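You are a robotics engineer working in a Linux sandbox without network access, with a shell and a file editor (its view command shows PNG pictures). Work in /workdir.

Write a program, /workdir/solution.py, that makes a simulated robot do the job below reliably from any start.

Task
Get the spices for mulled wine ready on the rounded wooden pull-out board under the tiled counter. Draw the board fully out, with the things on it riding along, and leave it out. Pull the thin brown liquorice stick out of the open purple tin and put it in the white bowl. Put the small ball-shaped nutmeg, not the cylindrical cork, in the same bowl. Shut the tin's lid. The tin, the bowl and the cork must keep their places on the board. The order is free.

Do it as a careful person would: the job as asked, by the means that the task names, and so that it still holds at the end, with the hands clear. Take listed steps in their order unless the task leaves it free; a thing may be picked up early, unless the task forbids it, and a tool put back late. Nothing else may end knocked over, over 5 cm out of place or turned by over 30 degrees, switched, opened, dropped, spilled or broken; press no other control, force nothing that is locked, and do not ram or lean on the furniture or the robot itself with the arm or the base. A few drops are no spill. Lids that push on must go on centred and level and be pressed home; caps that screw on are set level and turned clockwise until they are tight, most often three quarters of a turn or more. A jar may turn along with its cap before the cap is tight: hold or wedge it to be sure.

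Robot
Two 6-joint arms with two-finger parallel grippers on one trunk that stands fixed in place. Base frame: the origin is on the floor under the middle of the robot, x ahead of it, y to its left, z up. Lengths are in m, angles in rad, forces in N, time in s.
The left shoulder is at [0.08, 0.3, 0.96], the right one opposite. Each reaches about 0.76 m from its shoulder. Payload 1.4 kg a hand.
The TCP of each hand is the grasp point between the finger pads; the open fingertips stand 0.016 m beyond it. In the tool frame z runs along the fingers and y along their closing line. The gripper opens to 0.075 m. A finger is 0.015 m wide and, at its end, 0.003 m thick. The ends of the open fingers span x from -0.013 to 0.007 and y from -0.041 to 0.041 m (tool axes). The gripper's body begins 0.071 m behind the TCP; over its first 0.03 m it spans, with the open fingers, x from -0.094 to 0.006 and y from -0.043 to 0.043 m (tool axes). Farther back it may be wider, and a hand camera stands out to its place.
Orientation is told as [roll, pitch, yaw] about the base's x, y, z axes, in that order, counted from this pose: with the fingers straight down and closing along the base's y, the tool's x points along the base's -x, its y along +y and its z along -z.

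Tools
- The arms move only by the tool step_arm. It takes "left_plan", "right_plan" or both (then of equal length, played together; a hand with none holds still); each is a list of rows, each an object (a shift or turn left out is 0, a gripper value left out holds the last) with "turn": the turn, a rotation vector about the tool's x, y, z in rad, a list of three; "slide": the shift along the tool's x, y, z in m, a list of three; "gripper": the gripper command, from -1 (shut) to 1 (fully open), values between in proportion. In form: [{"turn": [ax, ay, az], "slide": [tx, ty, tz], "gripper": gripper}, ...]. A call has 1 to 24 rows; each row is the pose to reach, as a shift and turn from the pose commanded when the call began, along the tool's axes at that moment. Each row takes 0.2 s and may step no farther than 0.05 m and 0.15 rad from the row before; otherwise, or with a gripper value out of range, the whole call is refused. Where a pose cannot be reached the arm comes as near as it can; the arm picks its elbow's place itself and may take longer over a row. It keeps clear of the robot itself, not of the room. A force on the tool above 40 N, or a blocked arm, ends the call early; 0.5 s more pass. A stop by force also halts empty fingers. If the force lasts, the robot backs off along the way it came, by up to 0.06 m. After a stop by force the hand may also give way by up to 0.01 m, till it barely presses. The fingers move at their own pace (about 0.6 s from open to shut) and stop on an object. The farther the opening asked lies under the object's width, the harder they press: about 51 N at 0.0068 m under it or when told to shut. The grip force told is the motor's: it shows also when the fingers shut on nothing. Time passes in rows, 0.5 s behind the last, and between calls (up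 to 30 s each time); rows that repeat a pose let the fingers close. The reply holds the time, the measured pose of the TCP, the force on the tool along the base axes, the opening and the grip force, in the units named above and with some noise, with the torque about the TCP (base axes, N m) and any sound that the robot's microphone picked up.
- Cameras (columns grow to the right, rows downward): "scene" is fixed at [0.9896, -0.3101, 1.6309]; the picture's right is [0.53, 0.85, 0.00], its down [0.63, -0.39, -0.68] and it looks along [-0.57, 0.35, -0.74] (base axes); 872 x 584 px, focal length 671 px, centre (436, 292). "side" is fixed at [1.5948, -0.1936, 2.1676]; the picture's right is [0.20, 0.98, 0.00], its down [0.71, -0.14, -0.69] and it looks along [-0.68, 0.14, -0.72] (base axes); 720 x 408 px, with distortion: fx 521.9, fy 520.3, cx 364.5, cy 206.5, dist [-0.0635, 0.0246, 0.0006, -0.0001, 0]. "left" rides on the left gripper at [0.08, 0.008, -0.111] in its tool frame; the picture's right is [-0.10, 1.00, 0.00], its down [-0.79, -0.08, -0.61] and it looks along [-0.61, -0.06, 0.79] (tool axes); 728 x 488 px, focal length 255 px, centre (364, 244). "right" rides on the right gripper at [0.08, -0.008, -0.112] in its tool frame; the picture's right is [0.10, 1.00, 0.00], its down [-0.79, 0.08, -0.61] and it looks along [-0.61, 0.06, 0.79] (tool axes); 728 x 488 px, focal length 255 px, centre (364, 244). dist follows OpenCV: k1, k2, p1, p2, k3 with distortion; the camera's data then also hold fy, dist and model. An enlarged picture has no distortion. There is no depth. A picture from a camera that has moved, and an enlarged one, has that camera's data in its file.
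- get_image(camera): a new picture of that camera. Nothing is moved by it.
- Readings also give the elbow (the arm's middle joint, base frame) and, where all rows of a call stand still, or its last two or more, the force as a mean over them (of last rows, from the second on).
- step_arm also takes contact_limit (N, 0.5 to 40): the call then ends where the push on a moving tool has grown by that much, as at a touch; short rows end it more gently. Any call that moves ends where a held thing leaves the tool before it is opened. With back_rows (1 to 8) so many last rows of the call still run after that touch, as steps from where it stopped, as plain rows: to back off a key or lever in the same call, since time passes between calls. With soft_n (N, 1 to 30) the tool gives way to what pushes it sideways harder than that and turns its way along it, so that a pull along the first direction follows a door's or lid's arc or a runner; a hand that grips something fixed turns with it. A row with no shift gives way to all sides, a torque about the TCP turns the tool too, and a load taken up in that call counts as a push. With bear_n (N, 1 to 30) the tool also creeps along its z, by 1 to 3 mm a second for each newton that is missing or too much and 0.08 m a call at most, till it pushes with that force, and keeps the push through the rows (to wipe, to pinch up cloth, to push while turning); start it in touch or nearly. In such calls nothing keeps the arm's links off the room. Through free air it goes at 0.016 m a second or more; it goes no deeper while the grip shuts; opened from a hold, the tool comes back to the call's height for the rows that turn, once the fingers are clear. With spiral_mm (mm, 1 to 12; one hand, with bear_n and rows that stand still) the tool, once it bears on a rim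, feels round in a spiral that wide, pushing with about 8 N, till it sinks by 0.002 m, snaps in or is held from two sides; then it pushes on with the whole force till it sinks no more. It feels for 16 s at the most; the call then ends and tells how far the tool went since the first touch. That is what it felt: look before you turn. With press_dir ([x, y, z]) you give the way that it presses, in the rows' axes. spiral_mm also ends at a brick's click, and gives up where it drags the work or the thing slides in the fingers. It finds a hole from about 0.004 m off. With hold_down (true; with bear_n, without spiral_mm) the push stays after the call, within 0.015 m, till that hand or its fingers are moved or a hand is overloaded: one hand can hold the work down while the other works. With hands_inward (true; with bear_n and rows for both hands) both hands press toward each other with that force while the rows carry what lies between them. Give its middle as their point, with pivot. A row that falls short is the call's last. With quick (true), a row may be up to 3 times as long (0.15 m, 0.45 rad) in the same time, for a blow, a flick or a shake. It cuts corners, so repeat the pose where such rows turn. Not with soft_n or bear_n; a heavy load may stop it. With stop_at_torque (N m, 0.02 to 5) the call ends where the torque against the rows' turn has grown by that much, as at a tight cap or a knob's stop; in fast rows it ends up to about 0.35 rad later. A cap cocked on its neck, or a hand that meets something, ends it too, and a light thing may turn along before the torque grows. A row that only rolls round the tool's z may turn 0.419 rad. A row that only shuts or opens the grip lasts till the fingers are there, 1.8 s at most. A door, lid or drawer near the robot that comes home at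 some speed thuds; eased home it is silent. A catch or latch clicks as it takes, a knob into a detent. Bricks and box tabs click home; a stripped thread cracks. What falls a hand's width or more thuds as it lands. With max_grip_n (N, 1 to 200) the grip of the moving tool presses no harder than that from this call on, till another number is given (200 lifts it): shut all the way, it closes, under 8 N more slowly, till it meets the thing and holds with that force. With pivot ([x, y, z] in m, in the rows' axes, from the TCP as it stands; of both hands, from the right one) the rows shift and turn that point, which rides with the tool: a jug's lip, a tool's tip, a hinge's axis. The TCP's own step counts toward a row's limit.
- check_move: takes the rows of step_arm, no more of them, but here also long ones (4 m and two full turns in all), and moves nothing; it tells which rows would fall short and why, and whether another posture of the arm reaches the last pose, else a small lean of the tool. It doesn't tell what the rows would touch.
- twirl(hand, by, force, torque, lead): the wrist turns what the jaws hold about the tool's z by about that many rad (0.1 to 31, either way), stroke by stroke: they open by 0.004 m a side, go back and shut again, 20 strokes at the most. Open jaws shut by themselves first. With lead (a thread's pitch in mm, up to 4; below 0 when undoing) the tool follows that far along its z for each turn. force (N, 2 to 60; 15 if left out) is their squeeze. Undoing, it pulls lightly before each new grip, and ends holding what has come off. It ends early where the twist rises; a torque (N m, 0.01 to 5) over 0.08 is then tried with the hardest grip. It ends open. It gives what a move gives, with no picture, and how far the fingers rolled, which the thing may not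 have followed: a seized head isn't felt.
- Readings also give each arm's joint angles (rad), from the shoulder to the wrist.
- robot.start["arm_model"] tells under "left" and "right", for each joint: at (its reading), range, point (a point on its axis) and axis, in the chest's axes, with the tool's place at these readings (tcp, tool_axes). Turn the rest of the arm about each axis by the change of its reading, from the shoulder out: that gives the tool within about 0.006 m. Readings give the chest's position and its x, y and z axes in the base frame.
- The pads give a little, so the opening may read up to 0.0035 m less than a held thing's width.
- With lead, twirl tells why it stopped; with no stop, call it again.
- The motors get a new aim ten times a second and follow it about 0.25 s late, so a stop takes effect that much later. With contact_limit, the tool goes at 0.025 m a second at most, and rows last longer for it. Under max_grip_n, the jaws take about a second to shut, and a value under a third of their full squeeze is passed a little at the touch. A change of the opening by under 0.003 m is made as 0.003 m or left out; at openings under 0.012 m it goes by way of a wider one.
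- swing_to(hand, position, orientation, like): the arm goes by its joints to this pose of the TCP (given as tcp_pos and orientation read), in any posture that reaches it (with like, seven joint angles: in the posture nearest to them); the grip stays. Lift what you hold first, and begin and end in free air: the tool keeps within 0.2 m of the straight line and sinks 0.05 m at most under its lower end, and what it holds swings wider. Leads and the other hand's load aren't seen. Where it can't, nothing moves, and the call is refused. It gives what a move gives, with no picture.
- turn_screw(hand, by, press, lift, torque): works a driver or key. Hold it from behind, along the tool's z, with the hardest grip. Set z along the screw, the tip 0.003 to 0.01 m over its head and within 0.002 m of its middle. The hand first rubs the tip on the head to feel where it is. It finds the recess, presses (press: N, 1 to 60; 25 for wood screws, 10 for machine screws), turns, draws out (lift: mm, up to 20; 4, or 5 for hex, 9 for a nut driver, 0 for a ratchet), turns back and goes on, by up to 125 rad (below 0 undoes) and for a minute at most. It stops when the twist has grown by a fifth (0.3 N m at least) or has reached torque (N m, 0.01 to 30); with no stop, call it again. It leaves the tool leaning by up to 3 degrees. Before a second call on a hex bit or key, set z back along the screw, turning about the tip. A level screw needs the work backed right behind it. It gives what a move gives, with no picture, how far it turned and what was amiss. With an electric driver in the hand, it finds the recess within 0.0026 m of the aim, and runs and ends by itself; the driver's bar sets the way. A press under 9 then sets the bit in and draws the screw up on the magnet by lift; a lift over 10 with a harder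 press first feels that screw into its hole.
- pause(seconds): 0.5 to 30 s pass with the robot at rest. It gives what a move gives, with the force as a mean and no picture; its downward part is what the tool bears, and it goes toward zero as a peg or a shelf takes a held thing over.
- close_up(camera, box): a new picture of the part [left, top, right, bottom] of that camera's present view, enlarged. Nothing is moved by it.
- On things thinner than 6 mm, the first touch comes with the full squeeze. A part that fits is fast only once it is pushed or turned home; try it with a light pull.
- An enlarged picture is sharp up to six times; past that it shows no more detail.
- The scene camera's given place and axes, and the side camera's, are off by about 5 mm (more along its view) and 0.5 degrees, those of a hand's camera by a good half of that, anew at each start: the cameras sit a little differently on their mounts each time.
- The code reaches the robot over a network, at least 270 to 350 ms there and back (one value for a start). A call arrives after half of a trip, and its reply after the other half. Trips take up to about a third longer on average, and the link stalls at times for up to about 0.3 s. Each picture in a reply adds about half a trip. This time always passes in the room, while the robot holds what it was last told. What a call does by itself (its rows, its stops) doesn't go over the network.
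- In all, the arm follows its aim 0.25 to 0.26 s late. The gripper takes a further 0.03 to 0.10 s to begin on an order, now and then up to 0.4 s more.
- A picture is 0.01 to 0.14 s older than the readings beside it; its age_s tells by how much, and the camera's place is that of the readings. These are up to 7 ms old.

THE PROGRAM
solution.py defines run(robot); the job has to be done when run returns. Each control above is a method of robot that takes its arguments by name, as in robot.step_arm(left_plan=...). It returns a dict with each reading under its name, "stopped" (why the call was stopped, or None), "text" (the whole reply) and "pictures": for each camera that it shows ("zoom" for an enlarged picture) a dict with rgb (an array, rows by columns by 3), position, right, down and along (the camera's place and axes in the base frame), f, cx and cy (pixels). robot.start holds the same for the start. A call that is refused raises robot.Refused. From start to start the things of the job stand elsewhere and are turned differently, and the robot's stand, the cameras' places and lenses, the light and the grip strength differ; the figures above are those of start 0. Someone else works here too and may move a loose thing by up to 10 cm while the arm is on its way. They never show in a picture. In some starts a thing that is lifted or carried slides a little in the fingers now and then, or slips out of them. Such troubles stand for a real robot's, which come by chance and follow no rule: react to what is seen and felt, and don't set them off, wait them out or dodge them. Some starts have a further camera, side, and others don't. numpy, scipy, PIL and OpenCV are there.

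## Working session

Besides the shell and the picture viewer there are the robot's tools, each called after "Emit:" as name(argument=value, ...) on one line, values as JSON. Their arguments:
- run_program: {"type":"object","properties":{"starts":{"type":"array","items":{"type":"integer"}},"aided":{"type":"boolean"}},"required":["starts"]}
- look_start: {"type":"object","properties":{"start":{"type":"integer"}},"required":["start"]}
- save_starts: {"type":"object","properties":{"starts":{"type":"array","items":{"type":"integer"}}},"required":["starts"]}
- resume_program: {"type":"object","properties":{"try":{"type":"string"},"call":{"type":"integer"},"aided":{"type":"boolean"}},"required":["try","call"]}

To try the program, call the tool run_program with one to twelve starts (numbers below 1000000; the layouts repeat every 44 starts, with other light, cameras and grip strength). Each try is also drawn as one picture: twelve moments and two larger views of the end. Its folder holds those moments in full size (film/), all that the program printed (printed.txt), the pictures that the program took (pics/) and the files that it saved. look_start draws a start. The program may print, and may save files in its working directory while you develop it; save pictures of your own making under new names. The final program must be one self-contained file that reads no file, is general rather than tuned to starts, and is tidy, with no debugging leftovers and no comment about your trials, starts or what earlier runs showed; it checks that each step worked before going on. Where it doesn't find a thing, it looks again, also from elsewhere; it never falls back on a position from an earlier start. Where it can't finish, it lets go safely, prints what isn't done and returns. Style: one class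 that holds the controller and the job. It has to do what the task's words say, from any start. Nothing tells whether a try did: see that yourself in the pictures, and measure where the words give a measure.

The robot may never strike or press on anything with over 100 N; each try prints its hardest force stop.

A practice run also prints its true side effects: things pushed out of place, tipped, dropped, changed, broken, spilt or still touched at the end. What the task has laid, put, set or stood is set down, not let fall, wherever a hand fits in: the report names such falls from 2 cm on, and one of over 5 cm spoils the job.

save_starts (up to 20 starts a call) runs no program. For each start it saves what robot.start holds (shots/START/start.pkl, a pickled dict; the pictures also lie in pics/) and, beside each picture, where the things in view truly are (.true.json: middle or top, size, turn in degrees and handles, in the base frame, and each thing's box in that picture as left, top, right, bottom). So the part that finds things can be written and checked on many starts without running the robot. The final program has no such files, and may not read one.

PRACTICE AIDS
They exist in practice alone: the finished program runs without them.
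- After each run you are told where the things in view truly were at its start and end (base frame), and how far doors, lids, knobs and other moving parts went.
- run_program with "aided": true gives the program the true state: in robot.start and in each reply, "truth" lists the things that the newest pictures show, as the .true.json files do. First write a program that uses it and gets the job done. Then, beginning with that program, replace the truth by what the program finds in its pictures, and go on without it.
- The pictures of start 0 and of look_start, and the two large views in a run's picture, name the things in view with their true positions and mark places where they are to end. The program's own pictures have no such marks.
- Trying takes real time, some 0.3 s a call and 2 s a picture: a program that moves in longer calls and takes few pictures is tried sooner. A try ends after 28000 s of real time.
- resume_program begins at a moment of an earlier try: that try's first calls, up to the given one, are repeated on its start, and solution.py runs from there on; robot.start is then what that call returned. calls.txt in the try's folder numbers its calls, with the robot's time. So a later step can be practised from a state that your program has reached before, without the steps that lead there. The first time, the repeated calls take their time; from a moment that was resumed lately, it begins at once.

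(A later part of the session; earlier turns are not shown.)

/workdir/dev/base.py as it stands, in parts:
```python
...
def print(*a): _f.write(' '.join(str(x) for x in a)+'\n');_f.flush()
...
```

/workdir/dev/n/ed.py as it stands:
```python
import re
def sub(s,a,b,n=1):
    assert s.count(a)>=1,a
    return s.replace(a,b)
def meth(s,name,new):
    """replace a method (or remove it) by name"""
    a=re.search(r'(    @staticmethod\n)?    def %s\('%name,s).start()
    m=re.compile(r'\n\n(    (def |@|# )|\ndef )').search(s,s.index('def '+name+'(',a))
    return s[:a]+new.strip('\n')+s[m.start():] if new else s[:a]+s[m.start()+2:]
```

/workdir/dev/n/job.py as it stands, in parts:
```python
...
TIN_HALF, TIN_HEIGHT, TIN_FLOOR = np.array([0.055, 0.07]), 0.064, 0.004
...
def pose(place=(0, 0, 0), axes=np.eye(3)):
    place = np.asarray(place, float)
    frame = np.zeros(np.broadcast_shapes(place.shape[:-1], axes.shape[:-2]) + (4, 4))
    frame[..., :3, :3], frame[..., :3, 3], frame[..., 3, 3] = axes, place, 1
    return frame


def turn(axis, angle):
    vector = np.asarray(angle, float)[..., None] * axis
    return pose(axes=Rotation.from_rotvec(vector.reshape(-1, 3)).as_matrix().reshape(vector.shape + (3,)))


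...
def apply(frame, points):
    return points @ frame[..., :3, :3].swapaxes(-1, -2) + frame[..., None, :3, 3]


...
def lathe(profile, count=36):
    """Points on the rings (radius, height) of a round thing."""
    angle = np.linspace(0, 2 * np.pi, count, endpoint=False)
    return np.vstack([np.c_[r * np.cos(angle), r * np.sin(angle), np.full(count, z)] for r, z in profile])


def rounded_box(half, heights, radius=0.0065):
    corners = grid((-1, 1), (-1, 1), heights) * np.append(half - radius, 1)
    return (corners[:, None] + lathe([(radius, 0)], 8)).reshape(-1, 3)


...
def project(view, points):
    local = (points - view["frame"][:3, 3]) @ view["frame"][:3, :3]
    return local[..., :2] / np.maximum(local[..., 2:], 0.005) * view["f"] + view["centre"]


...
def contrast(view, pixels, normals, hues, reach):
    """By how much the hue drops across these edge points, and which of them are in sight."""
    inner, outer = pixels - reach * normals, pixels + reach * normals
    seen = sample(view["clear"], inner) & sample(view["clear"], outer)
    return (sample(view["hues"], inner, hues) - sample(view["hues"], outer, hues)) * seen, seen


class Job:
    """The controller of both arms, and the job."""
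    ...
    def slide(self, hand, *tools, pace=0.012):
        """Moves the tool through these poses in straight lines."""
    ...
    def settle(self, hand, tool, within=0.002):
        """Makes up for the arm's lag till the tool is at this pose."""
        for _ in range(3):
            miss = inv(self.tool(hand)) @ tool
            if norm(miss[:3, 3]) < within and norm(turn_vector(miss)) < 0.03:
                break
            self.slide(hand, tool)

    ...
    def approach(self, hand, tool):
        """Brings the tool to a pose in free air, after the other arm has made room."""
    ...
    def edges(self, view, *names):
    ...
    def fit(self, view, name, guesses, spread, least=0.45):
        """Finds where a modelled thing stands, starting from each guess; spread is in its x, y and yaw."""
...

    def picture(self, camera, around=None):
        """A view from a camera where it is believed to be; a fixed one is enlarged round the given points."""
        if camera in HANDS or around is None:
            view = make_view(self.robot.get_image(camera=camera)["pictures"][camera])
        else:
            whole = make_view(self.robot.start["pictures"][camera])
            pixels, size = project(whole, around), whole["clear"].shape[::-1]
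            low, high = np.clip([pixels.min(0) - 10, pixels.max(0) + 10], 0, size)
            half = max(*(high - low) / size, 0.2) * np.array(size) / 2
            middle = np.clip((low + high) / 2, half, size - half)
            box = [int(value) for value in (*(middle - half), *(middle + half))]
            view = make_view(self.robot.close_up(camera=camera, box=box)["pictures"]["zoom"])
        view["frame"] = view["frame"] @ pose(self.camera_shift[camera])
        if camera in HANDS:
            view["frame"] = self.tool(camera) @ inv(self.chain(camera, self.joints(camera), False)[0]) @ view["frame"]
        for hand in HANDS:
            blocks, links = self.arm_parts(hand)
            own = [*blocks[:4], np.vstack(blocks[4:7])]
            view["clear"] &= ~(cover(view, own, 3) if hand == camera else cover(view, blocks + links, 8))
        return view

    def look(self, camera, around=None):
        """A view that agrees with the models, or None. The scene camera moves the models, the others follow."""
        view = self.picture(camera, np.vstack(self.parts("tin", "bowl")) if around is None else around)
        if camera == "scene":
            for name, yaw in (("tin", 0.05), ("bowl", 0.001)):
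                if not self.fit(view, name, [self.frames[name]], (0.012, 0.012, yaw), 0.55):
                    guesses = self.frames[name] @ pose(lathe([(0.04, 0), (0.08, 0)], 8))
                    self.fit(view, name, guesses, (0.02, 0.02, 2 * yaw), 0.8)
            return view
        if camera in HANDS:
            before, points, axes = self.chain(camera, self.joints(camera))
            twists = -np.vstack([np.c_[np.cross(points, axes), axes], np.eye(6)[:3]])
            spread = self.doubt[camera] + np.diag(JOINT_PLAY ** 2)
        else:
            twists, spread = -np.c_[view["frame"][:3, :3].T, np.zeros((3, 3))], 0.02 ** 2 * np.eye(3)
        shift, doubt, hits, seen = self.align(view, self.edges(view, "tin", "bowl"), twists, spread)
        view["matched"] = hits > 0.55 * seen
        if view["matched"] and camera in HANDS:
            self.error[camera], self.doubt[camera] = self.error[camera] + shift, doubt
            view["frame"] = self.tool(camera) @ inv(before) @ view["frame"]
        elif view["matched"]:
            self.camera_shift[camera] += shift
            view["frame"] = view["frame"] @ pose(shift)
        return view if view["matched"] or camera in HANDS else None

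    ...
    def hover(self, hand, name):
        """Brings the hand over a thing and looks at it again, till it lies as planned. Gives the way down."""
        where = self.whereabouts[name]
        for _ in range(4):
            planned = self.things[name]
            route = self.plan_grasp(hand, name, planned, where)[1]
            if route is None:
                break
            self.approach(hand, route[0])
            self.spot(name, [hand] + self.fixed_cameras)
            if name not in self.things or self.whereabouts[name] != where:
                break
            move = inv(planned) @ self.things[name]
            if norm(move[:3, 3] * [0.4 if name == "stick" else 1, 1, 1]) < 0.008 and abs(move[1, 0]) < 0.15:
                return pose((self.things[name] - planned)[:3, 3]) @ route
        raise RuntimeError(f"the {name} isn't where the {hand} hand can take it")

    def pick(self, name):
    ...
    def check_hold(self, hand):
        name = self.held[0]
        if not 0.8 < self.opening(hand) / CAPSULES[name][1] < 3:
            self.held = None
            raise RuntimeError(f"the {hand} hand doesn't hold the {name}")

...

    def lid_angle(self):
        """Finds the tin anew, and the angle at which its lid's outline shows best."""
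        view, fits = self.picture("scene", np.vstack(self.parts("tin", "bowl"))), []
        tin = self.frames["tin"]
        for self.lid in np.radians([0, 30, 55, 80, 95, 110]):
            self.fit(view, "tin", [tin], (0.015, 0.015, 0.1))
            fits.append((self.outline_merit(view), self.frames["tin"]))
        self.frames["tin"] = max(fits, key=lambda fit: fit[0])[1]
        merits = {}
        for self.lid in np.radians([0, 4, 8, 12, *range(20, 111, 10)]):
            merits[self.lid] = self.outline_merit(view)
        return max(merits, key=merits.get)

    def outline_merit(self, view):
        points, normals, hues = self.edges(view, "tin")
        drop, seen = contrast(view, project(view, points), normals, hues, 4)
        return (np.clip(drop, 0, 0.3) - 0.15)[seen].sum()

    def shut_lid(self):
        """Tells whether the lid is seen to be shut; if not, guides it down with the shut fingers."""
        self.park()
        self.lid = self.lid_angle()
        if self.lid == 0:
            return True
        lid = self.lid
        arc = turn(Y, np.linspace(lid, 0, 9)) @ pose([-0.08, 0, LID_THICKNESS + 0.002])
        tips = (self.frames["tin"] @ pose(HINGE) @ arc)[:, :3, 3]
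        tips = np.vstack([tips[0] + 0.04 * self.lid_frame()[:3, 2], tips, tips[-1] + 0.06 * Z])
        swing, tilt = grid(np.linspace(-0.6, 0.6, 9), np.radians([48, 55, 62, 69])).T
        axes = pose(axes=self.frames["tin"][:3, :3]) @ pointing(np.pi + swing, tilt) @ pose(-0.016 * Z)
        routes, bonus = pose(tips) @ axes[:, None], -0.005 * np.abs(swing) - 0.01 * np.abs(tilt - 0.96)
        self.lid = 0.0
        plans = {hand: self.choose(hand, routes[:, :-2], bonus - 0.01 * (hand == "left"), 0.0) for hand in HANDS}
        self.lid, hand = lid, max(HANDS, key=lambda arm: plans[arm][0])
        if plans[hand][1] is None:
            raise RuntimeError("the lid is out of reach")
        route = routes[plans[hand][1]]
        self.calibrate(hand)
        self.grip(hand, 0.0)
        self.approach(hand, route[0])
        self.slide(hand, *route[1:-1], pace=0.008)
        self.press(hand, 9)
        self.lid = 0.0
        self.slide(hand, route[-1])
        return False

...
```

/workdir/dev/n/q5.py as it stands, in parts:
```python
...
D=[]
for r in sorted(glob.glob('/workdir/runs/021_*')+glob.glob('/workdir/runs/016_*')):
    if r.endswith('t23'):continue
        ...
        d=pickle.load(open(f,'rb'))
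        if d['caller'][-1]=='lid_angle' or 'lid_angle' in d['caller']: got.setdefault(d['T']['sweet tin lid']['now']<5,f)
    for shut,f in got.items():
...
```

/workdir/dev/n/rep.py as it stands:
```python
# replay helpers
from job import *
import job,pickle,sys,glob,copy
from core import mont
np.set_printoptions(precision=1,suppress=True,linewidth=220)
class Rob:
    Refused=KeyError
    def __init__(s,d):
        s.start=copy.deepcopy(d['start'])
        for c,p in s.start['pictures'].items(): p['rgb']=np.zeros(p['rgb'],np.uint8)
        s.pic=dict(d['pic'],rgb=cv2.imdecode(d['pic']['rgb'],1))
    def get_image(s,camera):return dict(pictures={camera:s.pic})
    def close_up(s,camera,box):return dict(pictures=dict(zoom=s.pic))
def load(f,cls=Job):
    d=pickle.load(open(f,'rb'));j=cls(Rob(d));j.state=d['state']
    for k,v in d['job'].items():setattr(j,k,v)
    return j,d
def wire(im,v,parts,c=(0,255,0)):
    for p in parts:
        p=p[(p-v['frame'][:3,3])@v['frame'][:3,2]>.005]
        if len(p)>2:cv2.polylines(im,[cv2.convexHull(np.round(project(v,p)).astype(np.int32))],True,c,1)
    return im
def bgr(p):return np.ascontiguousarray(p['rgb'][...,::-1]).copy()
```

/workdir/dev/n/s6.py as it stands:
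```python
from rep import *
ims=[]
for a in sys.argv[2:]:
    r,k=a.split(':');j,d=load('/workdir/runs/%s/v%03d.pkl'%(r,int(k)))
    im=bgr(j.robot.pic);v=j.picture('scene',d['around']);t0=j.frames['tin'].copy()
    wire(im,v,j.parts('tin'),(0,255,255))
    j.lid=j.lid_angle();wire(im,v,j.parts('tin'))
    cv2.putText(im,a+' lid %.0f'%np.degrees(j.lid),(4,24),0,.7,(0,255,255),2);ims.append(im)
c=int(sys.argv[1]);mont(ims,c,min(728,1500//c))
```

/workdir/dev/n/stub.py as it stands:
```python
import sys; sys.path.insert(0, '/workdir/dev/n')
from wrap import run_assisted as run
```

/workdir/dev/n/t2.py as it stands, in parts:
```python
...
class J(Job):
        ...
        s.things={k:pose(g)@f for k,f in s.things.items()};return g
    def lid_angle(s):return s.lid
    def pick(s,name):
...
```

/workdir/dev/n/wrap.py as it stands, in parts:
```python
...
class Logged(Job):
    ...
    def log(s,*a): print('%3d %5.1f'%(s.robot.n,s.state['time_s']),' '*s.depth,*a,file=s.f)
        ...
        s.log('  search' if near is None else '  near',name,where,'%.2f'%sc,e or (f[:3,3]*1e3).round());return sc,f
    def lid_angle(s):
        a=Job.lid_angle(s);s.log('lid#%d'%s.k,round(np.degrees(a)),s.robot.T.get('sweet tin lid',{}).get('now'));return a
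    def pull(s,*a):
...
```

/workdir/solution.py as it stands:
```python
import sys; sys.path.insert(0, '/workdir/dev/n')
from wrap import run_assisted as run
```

```bash
cd /workdir/dev/n; cat > e7.py <<'EOF'
from ed import *
s=open('job.py').read()
s=sub(s,'''            for name, yaw in (("tin", 0.05), ("bowl", 0.001)):
                if not self.fit(view, name, [self.frames[name]], (0.012, 0.012, yaw), 0.55):
                    guesses = self.frames[name] @ pose(lathe([(0.04, 0), (0.08, 0)], 8))
                    self.fit(view, name, guesses, (0.02, 0.02, 2 * yaw), 0.8)
            return view
''','''            for name, yaw in (("tin", 0.05), ("bowl", 0.001)):
                if not self.fit(view, name, [self.frames[name]], (0.012, 0.012, yaw), 0.55):
                    self.seek(view, name)
            return view
''')
s=sub(s,'''    def picture(self, camera, around=None):''','''    def seek(self, view, name):
        """Looks for a vessel round its old place, for it may have been moved."""
        guesses = self.frames[name] @ pose(np.vstack([0 * X, lathe([(0.04, 0), (0.08, 0)], 8)]))
        if name == "tin":
            guesses = (guesses[:, None] @ turn(Z, [0, -0.45, 0.45])).reshape(-1, 4, 4)
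        return self.fit(view, name, guesses, (0.02, 0.02, 0.15 if name == "tin" else 0.001), 0.8)

    def picture(self, camera, around=None):''')
s=meth(s,'outline_merit','')
s=meth(s,'lid_angle','''
    def lid_angle(self):
        """Finds the tin anew, and the angle at which its lid's outline shows best."""
        tin, lid = self.frames["tin"], self.lid
        view = self.picture("scene", apply(tin, rounded_box(TIN_HALF + 0.05, (0, 0.17))))
        for widely, angles in ((False, (0, 15, 30, 50, 70, 90, 110)), (True, (0, 110))):
            fits = [(0, lid, tin)]
            for self.lid in np.radians(angles):
                self.frames["tin"] = tin
                if self.seek(view, "tin") if widely else self.fit(view, "tin", [tin], (0.012, 0.012, 0.08), 0.7):
                    points, normals, hues = self.edges(view, "tin")
                    drop, seen = contrast(view, project(view, points), normals, hues, 3)
                    fits.append(((np.clip(drop, 0, 0.3) - 0.14)[seen].sum(), self.lid, self.frames["tin"]))
            merit, self.lid, self.frames["tin"] = max(fits, key=lambda fit: fit[0])
            if merit > 0:
                return self.lid
        raise RuntimeError("the tin's outline doesn't show")
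''')
open('job.py','w').write(s)
EOF
python3 e7.py; cat > q6.py <<'EOF'
from rep import *
import time
for r in sorted(glob.glob('/workdir/runs/021_*')+glob.glob('/workdir/runs/016_*')):
    got={};o=[]
    for f in sorted(glob.glob(r+'/v*.pkl')):
        d=pickle.load(open(f,'rb'))
        if 'lid_angle' in d['caller']: got.setdefault(round(d['T']['sweet tin lid']['now']),f)
    for a,f in got.items():
        j,d=load(f);t=time.process_time();rec=[];al=j.align
        def align(*x):
            r=al(*x);rec.append((np.degrees(j.lid),r[2]/r[3]));return r
        j.align=align
        try:l=np.degrees(j.lid_angle())
        except RuntimeError:l=-1
        v=j.picture('scene',d['around']);p,n,h=j.edges(v,'tin');dr,se=contrast(v,project(v,p),n,h,3)
        o.append('%d->%d mean %.2f [%s] %.1fs'%(a,l,np.clip(dr,0,.3)[se].mean(),' '.join('%.2f'%x[1] for x in rec[:7]),time.process_time()-t))
    print(r[14:],' | '.join(o),flush=True)
EOF
export OMP_NUM_THREADS=1 OPENBLAS_NUM_THREADS=1; python3 q6.py
```

```text
016_start11 110->110 mean 0.27 [0.47 0.50 0.36 0.40 0.54 0.50 0.79] 0.5s | 0->0 mean 0.20 [0.72 0.40 0.41 0.44 0.30 0.30 0.30] 0.5s
016_start12 109->110 mean 0.26 [0.48 0.35 0.48 0.52 0.55 0.56 0.88] 0.5s | 0->0 mean 0.26 [0.90 0.63 0.53 0.42 0.39 0.42 0.42] 0.6s
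016_start13 110->110 mean 0.27 [0.55 0.39 0.37 0.39 0.42 0.40 0.76] 0.5s | 0->0 mean 0.25 [0.90 0.54 0.28 0.49 0.56 0.57 0.57] 0.6s
016_start14 110->110 mean 0.27 [0.57 0.46 0.45 0.42 0.42 0.46 0.74] 0.5s | 0->0 mean 0.29 [0.96 0.65 0.67 0.69 0.59 0.60 0.57] 0.4s
016_start3 110->-1 mean 0.25 [0.58 0.43 0.44 0.54 0.51 0.53 0.65] 6.2s | 0->0 mean 0.27 [0.87 0.47 0.50 0.66 0.66 0.63 0.66] 0.4s
016_start4 110->110 mean 0.22 [0.58 0.29 0.45 0.48 0.49 0.47 0.61] 6.3s | 0->0 mean 0.27 [0.89 0.33 0.31 0.34 0.61 0.64 0.63] 0.5s
016_start6 110->110 mean 0.23 [0.52 0.45 0.43 0.40 0.38 0.46 0.74] 0.5s | 0->0 mean 0.29 [0.91 0.62 0.38 0.45 0.51 0.49 0.47] 0.5s
016_start8 110->110 mean 0.23 [0.75 0.55 0.47 0.48 0.47 0.50 0.71] 0.5s | 0->0 mean 0.26 [0.83 0.45 0.69 0.68 0.68 0.45 0.43] 0.5s
021_start0 110->110 mean 0.28 [0.52 0.44 0.46 0.47 0.51 0.54 0.84] 0.4s | 0->0 mean 0.27 [0.75 0.61 0.58 0.55 0.48 0.42 0.40] 0.5s
021_start11 110->110 mean 0.27 [0.46 0.51 0.36 0.53 0.56 0.56 0.83] 0.5s | 0->0 mean 0.20 [0.74 0.42 0.42 0.44 0.39 0.33 0.32] 0.6s
021_start15 110->110 mean 0.27 [0.49 0.47 0.44 0.45 0.48 0.52 0.82] 0.4s | 0->50 mean 0.25 [0.95 0.47 0.69 0.83 0.68 0.75 0.57] 0.4s
021_start16 110->110 mean 0.24 [0.47 0.45 0.42 0.42 0.44 0.37 0.76] 0.6s | 0->0 mean 0.25 [0.84 0.54 0.40 0.38 0.35 0.36 0.37] 0.6s
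021_start17 110->110 mean 0.24 [0.59 0.43 0.39 0.36 0.38 0.43 0.74] 0.4s | 0->0 mean 0.30 [0.97 0.48 0.42 0.49 0.55 0.53 0.51] 0.4s
021_start19 110->110 mean 0.27 [0.43 0.40 0.40 0.43 0.46 0.47 0.87] 0.5s | 0->0 mean 0.26 [0.91 0.41 0.37 0.40 0.40 0.36 0.35] 0.5s
021_start20 110->110 mean 0.28 [0.45 0.47 0.47 0.49 0.51 0.53 0.88] 0.4s | 0->0 mean 0.28 [0.90 0.50 0.48 0.45 0.48 0.51 0.49] 0.4s
021_start21 110->110 mean 0.25 [0.63 0.41 0.34 0.38 0.44 0.46 0.83] 0.5s | 0->0 mean 0.24 [0.67 0.60 0.44 0.41 0.49 0.46 0.45] 7.9s
021_start23 110->-1 mean 0.02 [0.15 0.10 0.10 0.11 0.10 0.10 0.20] 5.9s | 96->-1 mean 0.00 [0.28 0.22 0.24 0.24 0.23 0.18 0.13] 7.3s
021_start24 110->-1 mean 0.24 [0.45 0.44 0.52 0.48 0.45 0.43 0.69] 6.1s | 0->0 mean 0.29 [0.70 0.66 0.66 0.56 0.53 0.53 0.48] 7.4s
021_start25 110->110 mean 0.24 [0.37 0.33 0.34 0.37 0.41 0.42 0.83] 0.5s | 0->0 mean 0.25 [0.81 0.43 0.42 0.42 0.40 0.33 0.32] 0.6s
021_start3 110->-1 mean 0.26 [0.57 0.42 0.43 0.53 0.56 0.58 0.63] 5.9s | 0->0 mean 0.27 [0.87 0.48 0.51 0.67 0.68 0.63 0.65] 0.4s
```

```bash
cd /workdir/dev/n; export OMP_NUM_THREADS=1 OPENBLAS_NUM_THREADS=1; sed -i 's/(0.012, 0.012, 0.08), 0.7)/(0.012, 0.012, 0.08))/' job.py; grep "lid#" /workdir/runs/021_start{15,3,24,21,23}/log.txt; python3 s6.py 3 021_start15:$(grep "lid#" /workdir/runs/021_start15/log.txt | sed -n 2p | sed 's/.*lid#\([0-9]*\).*/\1/') 021_start3:$(grep "lid#" /workdir/runs/021_start3/log.txt | sed -n 1p | sed 's/.*lid#\([0-9]*\).*/\1/') 021_start24:$(grep "lid#" /workdir/runs/021_start24/log.txt | sed -n 1p | sed 's/.*lid#\([0-9]*\).*/\1/') 021_start24:$(grep "lid#" /workdir/runs/021_start24/log.txt | sed -n 2p | sed 's/.*lid#\([0-9]*\).*/\1/') 021_start21:$(grep "lid#" /workdir/runs/021_start21/log.txt | sed -n 2p | sed 's/.*lid#\([0-9]*\).*/\1/')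 021_start11:$(grep "lid#" /workdir/runs/021_start11/log.txt | sed -n 2p | sed 's/.*lid#\([0-9]*\).*/\1/')
```

```text
/workdir/runs/021_start15/log.txt: 81 132.1   lid#15 110 110.0
/workdir/runs/021_start15/log.txt: 91 158.5   lid#17 0 -0.0
/workdir/runs/021_start15/log.txt:152 267.9   lid#33 0 -0.0
/workdir/runs/021_start3/log.txt: 77 125.3   lid#13 110 109.8
/workdir/runs/021_start3/log.txt: 88 154.1   lid#15 0 -0.0
/workdir/runs/021_start3/log.txt:148 257.1   lid#29 0 -0.0
/workdir/runs/021_start24/log.txt: 75 125.8   lid#13 110 110.0
/workdir/runs/021_start24/log.txt: 86 152.8   lid#15 20 -0.0
/workdir/runs/021_start24/log.txt: 97 175.2   lid#17 20 -0.0
/workdir/runs/021_start24/log.txt:107 196.5   lid#19 20 -0.0
/workdir/runs/021_start24/log.txt:118 218.8   lid#21 20 -0.0
/workdir/runs/021_start24/log.txt:215 395.9   lid#42 0 -0.0
/workdir/runs/021_start21/log.txt: 77 120.9   lid#14 110 110.0
/workdir/runs/021_start21/log.txt: 90 150.6   lid#16 0 -0.0
/workdir/runs/021_start21/log.txt:149 253.8   lid#30 0 -0.0
/workdir/runs/021_start23/log.txt: 93 144.2   lid#17 0 110.0
/workdir/runs/021_start23/log.txt:154 242.4   lid#34 0 96.1
```

View /workdir/dev/a.png

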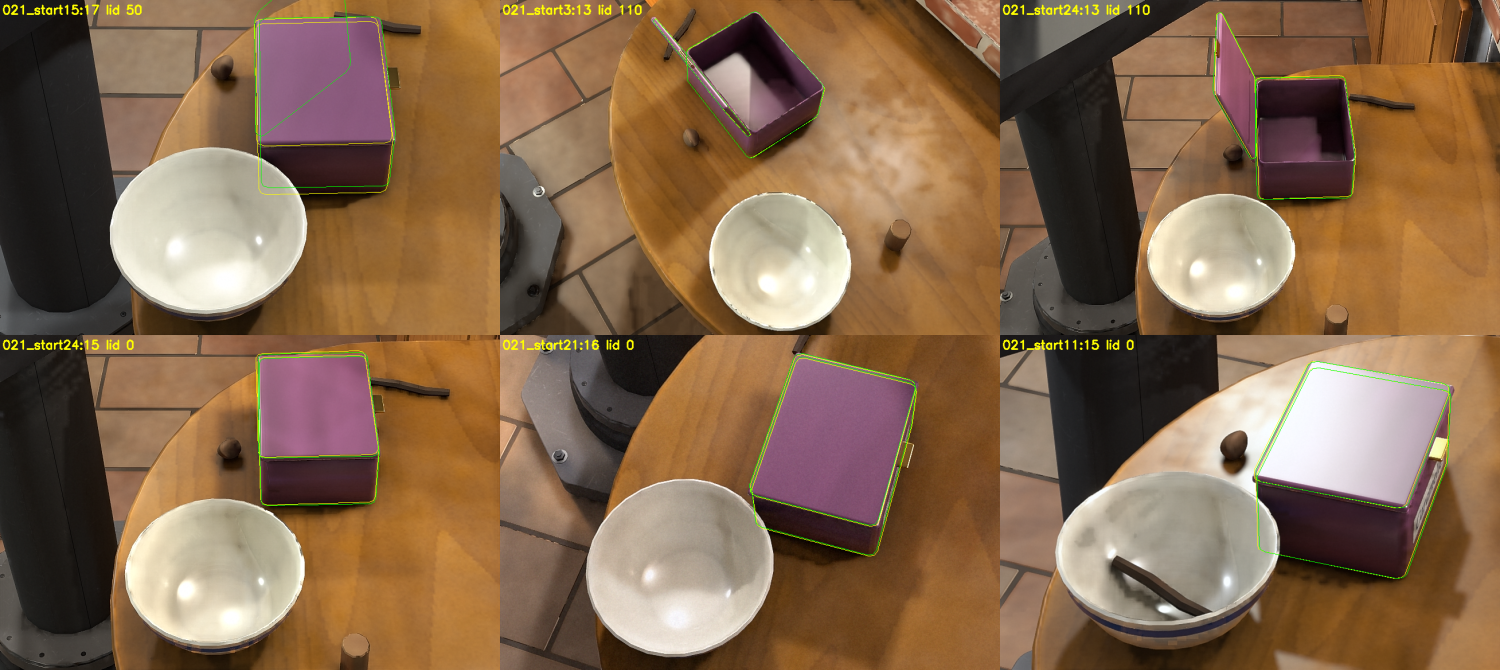

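```bash
cd /workdir/dev/n; cat > e8.py <<'EOF'
from ed import *
s=open('job.py').read()
s=meth(s,'lid_angle','''
    def see_lid(self):
        """Finds the tin anew, and the angle at which its lid's outline shows best. Tells whether it shows at all."""
        tin, lid = self.frames["tin"], self.lid
        view = self.picture("scene", apply(tin, rounded_box(TIN_HALF + 0.05, (0, 0.17))))
        for widely, angles in ((False, (0, 15, 30, 50, 70, 90, 110)), (True, (0, 110))):
            fits = [(0, lid, tin)]
            for self.lid in np.radians(angles):
                self.frames["tin"] = tin
                if self.seek(view, "tin") if widely else self.fit(view, "tin", [tin], (0.012, 0.012, 0.08)):
                    points, normals, hues = self.edges(view, "tin")
                    drop, seen = contrast(view, project(view, points), normals, hues, 3)
                    fits.append(((np.clip(drop, 0, 0.3) - 0.13)[seen].sum(), self.lid, self.frames["tin"]))
            merit, self.lid, self.frames["tin"] = max(fits, key=lambda fit: fit[0])
            if merit > 0:
                return True
        return False
''')
s=sub(s,'''        self.lid = self.lid_angle()
        if self.lid == 0:
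            return True
''','''        seen = self.see_lid()
        if self.lid == 0:
            return seen
''')
s=sub(s,'''        self.approach(hand, route[0])
        self.check_hold(hand)
        self.look("scene")
        if norm((self.frames["bowl"] - bowl)[:3, 3]) > 0.015:
            raise RuntimeError("the bowl has been moved")
        self.slide(hand, route[2])
''','''        self.approach(hand, route[0])
        self.check_hold(hand)
        self.look("scene")
        if norm((self.frames["bowl"] - bowl)[:3, 3]) > 0.015:
            raise RuntimeError("the bowl has been moved")
        self.look(hand)
        self.settle(hand, route[0], 0.003)
        self.slide(hand, route[2])
''')
open('job.py','w').write(s)
w=open('wrap.py').read()
w=w.replace('''    def lid_angle(s):
        a=Job.lid_angle(s);s.log('lid#%d'%s.k,round(np.degrees(a)),s.robot.T.get('sweet tin lid',{}).get('now'));return a''','''    def see_lid(s):
        a=Job.see_lid(s);s.log('lid#%d'%s.k,round(np.degrees(s.lid)) if a else 'UNSEEN',s.robot.T.get('sweet tin lid',{}).get('now'));return a''')
open('wrap.py','w').write(w)
t=open('t2.py').read().replace('def lid_angle(s):return s.lid','def see_lid(s):return True');open('t2.py','w').write(t)
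EOF
python3 e8.py; export OMP_NUM_THREADS=1 OPENBLAS_NUM_THREADS=1; (python3 t2.py $(seq 0 2 31) > o1.txt 2>&1 &) ; python3 t2.py $(seq 1 2 31) > o2.txt 2>&1; sleep 20; cat o1.txt o2.txt | cut -c1-330
```

```text
Done.
0 pull v0.17 e0.95 | L stick m10 tilt21 e1.22 J5=0.44 | ->board m3 e0.80 | lid R e0.85 | R nutmeg m12 tilt22 e1.15 | ->bowl m15 e0.82 | R stick m2 tilt21 e0.75 | ->bowl m11 e0.81 37s
Done.
2 pull v0.12 e0.96 | L stick m11 tilt21 e1.32 J5=0.40 | carry[gap 21 zmax 242 edge 49] | ->bowl m7 e0.79 | lid R e0.79 | R nutmeg m12 tilt22 e1.16 | ->bowl m9 e0.97 24s
Done.
4 pull v-0.00 e0.78 | L stick m6 tilt34 e0.78 J5=0.41 | ->board m19 e0.89 | lid R e1.25 | R nutmeg m12 tilt21 e0.97 | ->bowl m15 e0.80 | R stick m13 tilt21 e0.81 | ->bowl m10 e0.82 25s
Done.
6 pull v0.03 e1.12 | L stick m4 tilt34 e0.78 J5=0.41 | ->board m19 e0.83 | lid R e1.23 | R nutmeg m11 tilt29 e0.94 | ->bowl m13 e0.99 | R stick m14 tilt14 e0.87 | ->bowl m7 e0.87 23s
Done.
8 pull v0.03 e0.84 | L stick m8 tilt28 e0.90 J5=0.41 | ->board m19 e0.95 | lid R e0.84 | R nutmeg m12 tilt21 e1.03 | ->bowl m15 e0.99 | R stick m13 tilt21 e0.88 | ->bowl m10 e0.80 24s
Done.
10 pull v0.15 e0.81 J5=0.45 | R stick m8 tilt28 e0.77 J5=0.34 | carry[gap 29 zmax 248 edge 72] | ->bowl m14 e0.80 | lid R e1.20 | R nutmeg m12 tilt22 e1.40 | ->bowl m9 e0.89 20s
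Done.
12 pull v0.10 e0.96 | L stick m11 tilt21 e1.08 J5=0.44 | carry[gap 11 zmax 150 edge 83] | ->board m3 e0.92 | lid R e0.95 | R nutmeg m12 tilt22 e1.16 | ->bowl m14 e1.28 | R stick m2 tilt21 e0.83 | ->bowl m11 e0.86 35s
Done.
14 pull v0.15 e0.84 | L stick m9 tilt28 e0.92 J5=0.45 | ->board m18 e0.95 | lid R e0.85 | R nutmeg m12 tilt22 e1.04 | ->bowl m14 e0.94 | R stick m13 tilt22 e0.96 | ->bowl m11 e0.92 27s
Done.
16 pull v0.12 e0.95 | L stick m11 tilt21 e1.44 J5=0.40 | carry[gap 22 zmax 237 edge 51] | ->bowl m12 e0.76 | lid R e0.80 | R nutmeg m11 tilt28 e1.15 | ->bowl m10 e1.54 26s
Done.
18 pull v-0.00 e1.00 | L stick m-11 tilt50 e0.59 J5=0.42 | ->board m14 e0.64 | lid R e1.11 | R nutmeg m11 tilt28 e1.13 | ->bowl m10 e0.84 | R stick m12 tilt28 e0.82 | ->bowl m8 e0.86 24s
Done.
20 pull v0.05 e0.99 | L stick m11 tilt21 e1.20 J5=0.40 | carry[gap 20 zmax 247 edge 20] | ->board m20 e0.83 | lid R e0.85 | R nutmeg m12 tilt22 e0.82 | ->bowl m14 e0.83 | R stick m15 tilt21 e0.80 | ->bowl m9 e0.76 24s
Done.
22 pull v-0.03 e0.99 | R stick m6 tilt28 e0.67 J5=0.43 | carry[gap 20 zmax 280 edge 75] | ->bowl m14 e0.69 | lid R e1.10 | R nutmeg m12 tilt22 e1.28 | ->bowl m7 e0.81 19s
Done.
24 pull v0.15 e0.87 | L stick m11 tilt21 e1.16 J5=0.45 | ->board m6 e1.15 | lid R e0.94 | R nutmeg m11 tilt28 e1.13 | ->bowl m15 e1.29 | R stick m4 tilt44 e0.83 | ->bowl m10 e0.81 31s
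Done.
26 pull v-0.00 e0.85 | L stick m6 tilt28 e0.79 | ->board m16 e0.82 | lid R e0.95 | R nutmeg m12 tilt22 e0.95 | ->bowl m12 e0.87 | R stick m10 tilt26 e0.89 | ->bowl m13 e0.80 21s
Done.
28 pull v0.12 e0.96 | L stick m10 tilt21 e1.30 J5=0.40 | carry[gap 13 zmax 237 edge 46] | ->bowl m4 e0.74 | lid R e0.77 | L nutmeg m10 tilt28 e1.42 | ->bowl m5 e0.92 25s
Done.
30 pull v0.10 e0.85 | L stick m11 tilt21 e1.28 | ->board m-2 e0.92 | lid R e0.98 | R nutmeg m12 tilt22 e1.10 | ->bowl m15 e0.88 | L stick m15 tilt21 e0.94 | ->board m10 e0.91 | R stick m15 tilt21 e1.06 | ->bowl m10 e0.79 33s
Done.
1 pull v-0.00 e0.86 | L stick m6 tilt28 e0.73 | ->board m15 e0.77 | lid R e0.96 | R nutmeg m12 tilt21 e0.96 | ->bowl m13 e0.85 | R stick m12 tilt29 e0.86 | ->bowl m13 e0.88 23s
Done.
3 pull v0.03 e0.99 | L stick m5 tilt34 e0.87 | carry[gap 23 zmax 253 edge 20] | ->board m11 e0.82 | lid R e0.85 | R nutmeg m12 tilt22 e0.90 | ->bowl m6 e0.87 | R stick m15 tilt21 e0.87 | ->bowl m2 e0.57 23s
Done.
5 pull v0.12 e0.90 | R stick m8 tilt21 e0.75 J5=0.45 | carry[gap 30 zmax 214 edge 73] | ->bowl m14 e0.77 | lid R e0.84 | R nutmeg m12 tilt22 e1.46 | ->bowl m9 e1.27 23s
Done.
7 pull v-0.03 e0.83 | L stick m11 tilt21 e1.03 | ->board m-4 e0.80 | lid R e0.88 | R nutmeg m12 tilt22 e1.07 | ->bowl m12 e0.79 | L stick m15 tilt21 e0.82 | ->board m10 e0.79 | R stick m15 tilt21 e0.96 | ->bowl m8 e0.81 37s
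Done.
9 pull v0.15 e0.87 | L stick m10 tilt21 e1.14 J5=0.45 | ->board m-1 e1.18 | lid R e0.96 | R nutmeg m11 tilt29 e1.15 | ->bowl m14 e0.93 | L stick m15 tilt21 e0.91 | ->board m13 e0.94 | R stick m15 tilt21 e0.97 | ->bowl m11 e0.86 34s
Done.
11 pull v0.17 e0.87 | R stick m8 tilt21 e0.75 J5=0.35 | carry[gap 20 zmax 250 edge 67] | ->bowl m14 e0.77 | lid R e0.79 | R nutmeg m12 tilt22 e1.44 | ->bowl m8 e1.01 21s
Done.
13 pull v0.03 e0.81 | L stick m7 tilt28 e0.80 J5=0.41 | ->board m19 e0.82 | lid R e0.80 | R nutmeg m11 tilt29 e1.00 | ->bowl m13 e0.82 | R stick m14 tilt21 e0.82 | ->bowl m8 e0.63 24s
Done.
15 pull v0.12 e1.05 | L stick m11 tilt21 e1.06 J5=0.40 | ->board m14 e1.25 | lid R e1.18 | L nutmeg m11 tilt29 e1.55 | ->bowl m10 e0.82 | R stick m9 tilt32 e0.86 | ->bowl m13 e0.90 36s
Done.
17 pull v0.12 e0.83 | L stick m11 tilt21 e0.82 | ->board m10 e0.83 | lid R e1.26 | R nutmeg m12 tilt22 e0.99 | ->bowl m14 e1.11 | R stick m6 tilt39 e0.84 | ->bowl m10 e0.84 25s
Done.
19 pull v-0.00 e0.83 | L stick m8 tilt28 e0.78 J5=0.41 | ->board m18 e0.82 | lid R e0.82 | R nutmeg m12 tilt21 e1.01 | ->bowl m15 e0.91 | R stick m11 tilt22 e0.75 | carry[gap 30 zmax 215 edge 58] | ->bowl m11 e0.77 22s
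Done.
21 pull v0.03 e1.18 | L stick m4 tilt39 e0.82 | ->board m18 e0.89 | lid R e0.88 | R nutmeg m12 tilt22 e0.87 | ->bowl m10 e0.84 | R stick m15 tilt21 e0.82 | ->bowl m7 e0.79 24s
Done.
23 pull v-0.00 e1.11 | L stick m-5 tilt46 e0.81 J5=0.40 | ->board m17 e0.84 | lid R e0.99 | R nutmeg m12 tilt22 e0.96 | ->bowl m6 e0.70 | R stick m10 tilt26 e0.78 | ->bowl m5 e0.78 23s
Done.
25 pull v0.10 e0.86 | L stick m11 tilt21 e1.27 | ->board m-2 e0.93 | lid R e0.98 | R nutmeg m12 tilt22 e1.10 | ->bowl m14 e1.01 | L stick m15 tilt21 e0.92 | carry[gap 12 zmax 159 edge 25] | ->board m10 e0.91 | R stick m15 tilt21 e1.06 | ->bowl m10 e0.74 35s
Done.
27 pull v0.03 e0.96 | L stick m-12 tilt50 e0.71 J5=0.35 | ->board m20 e0.77 | lid R e1.08 | R nutmeg m12 tilt21 e1.10 | ->bowl m12 e0.92 | R stick m15 tilt21 e0.81 | ->bowl m6 e0.80 21s
Done.
29 pull v0.03 e1.09 | L stick m4 tilt39 e0.80 J5=0.41 | ->board m20 e0.92 | lid R e1.20 | R nutmeg m12 tilt22 e0.88 | ->bowl m12 e0.74 | R stick m15 tilt21 e0.75 | ->bowl m7 e0.69 22s
Done.
31 pull v0.03 e1.06 | L stick m-13 tilt50 e0.64 | ->board m17 e0.73 | lid R e0.90 | R nutmeg m12 tilt22 e0.94 | ->bowl m5 e0.81 | R stick m10 tilt26 e0.87 | ->bowl m5 e0.82 20s
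```

```bash
cd /workdir; cp dev/n/stub.py solution.py; cp dev/n/job.py dev/n/job_v5.py
```

```text
(no output)
```

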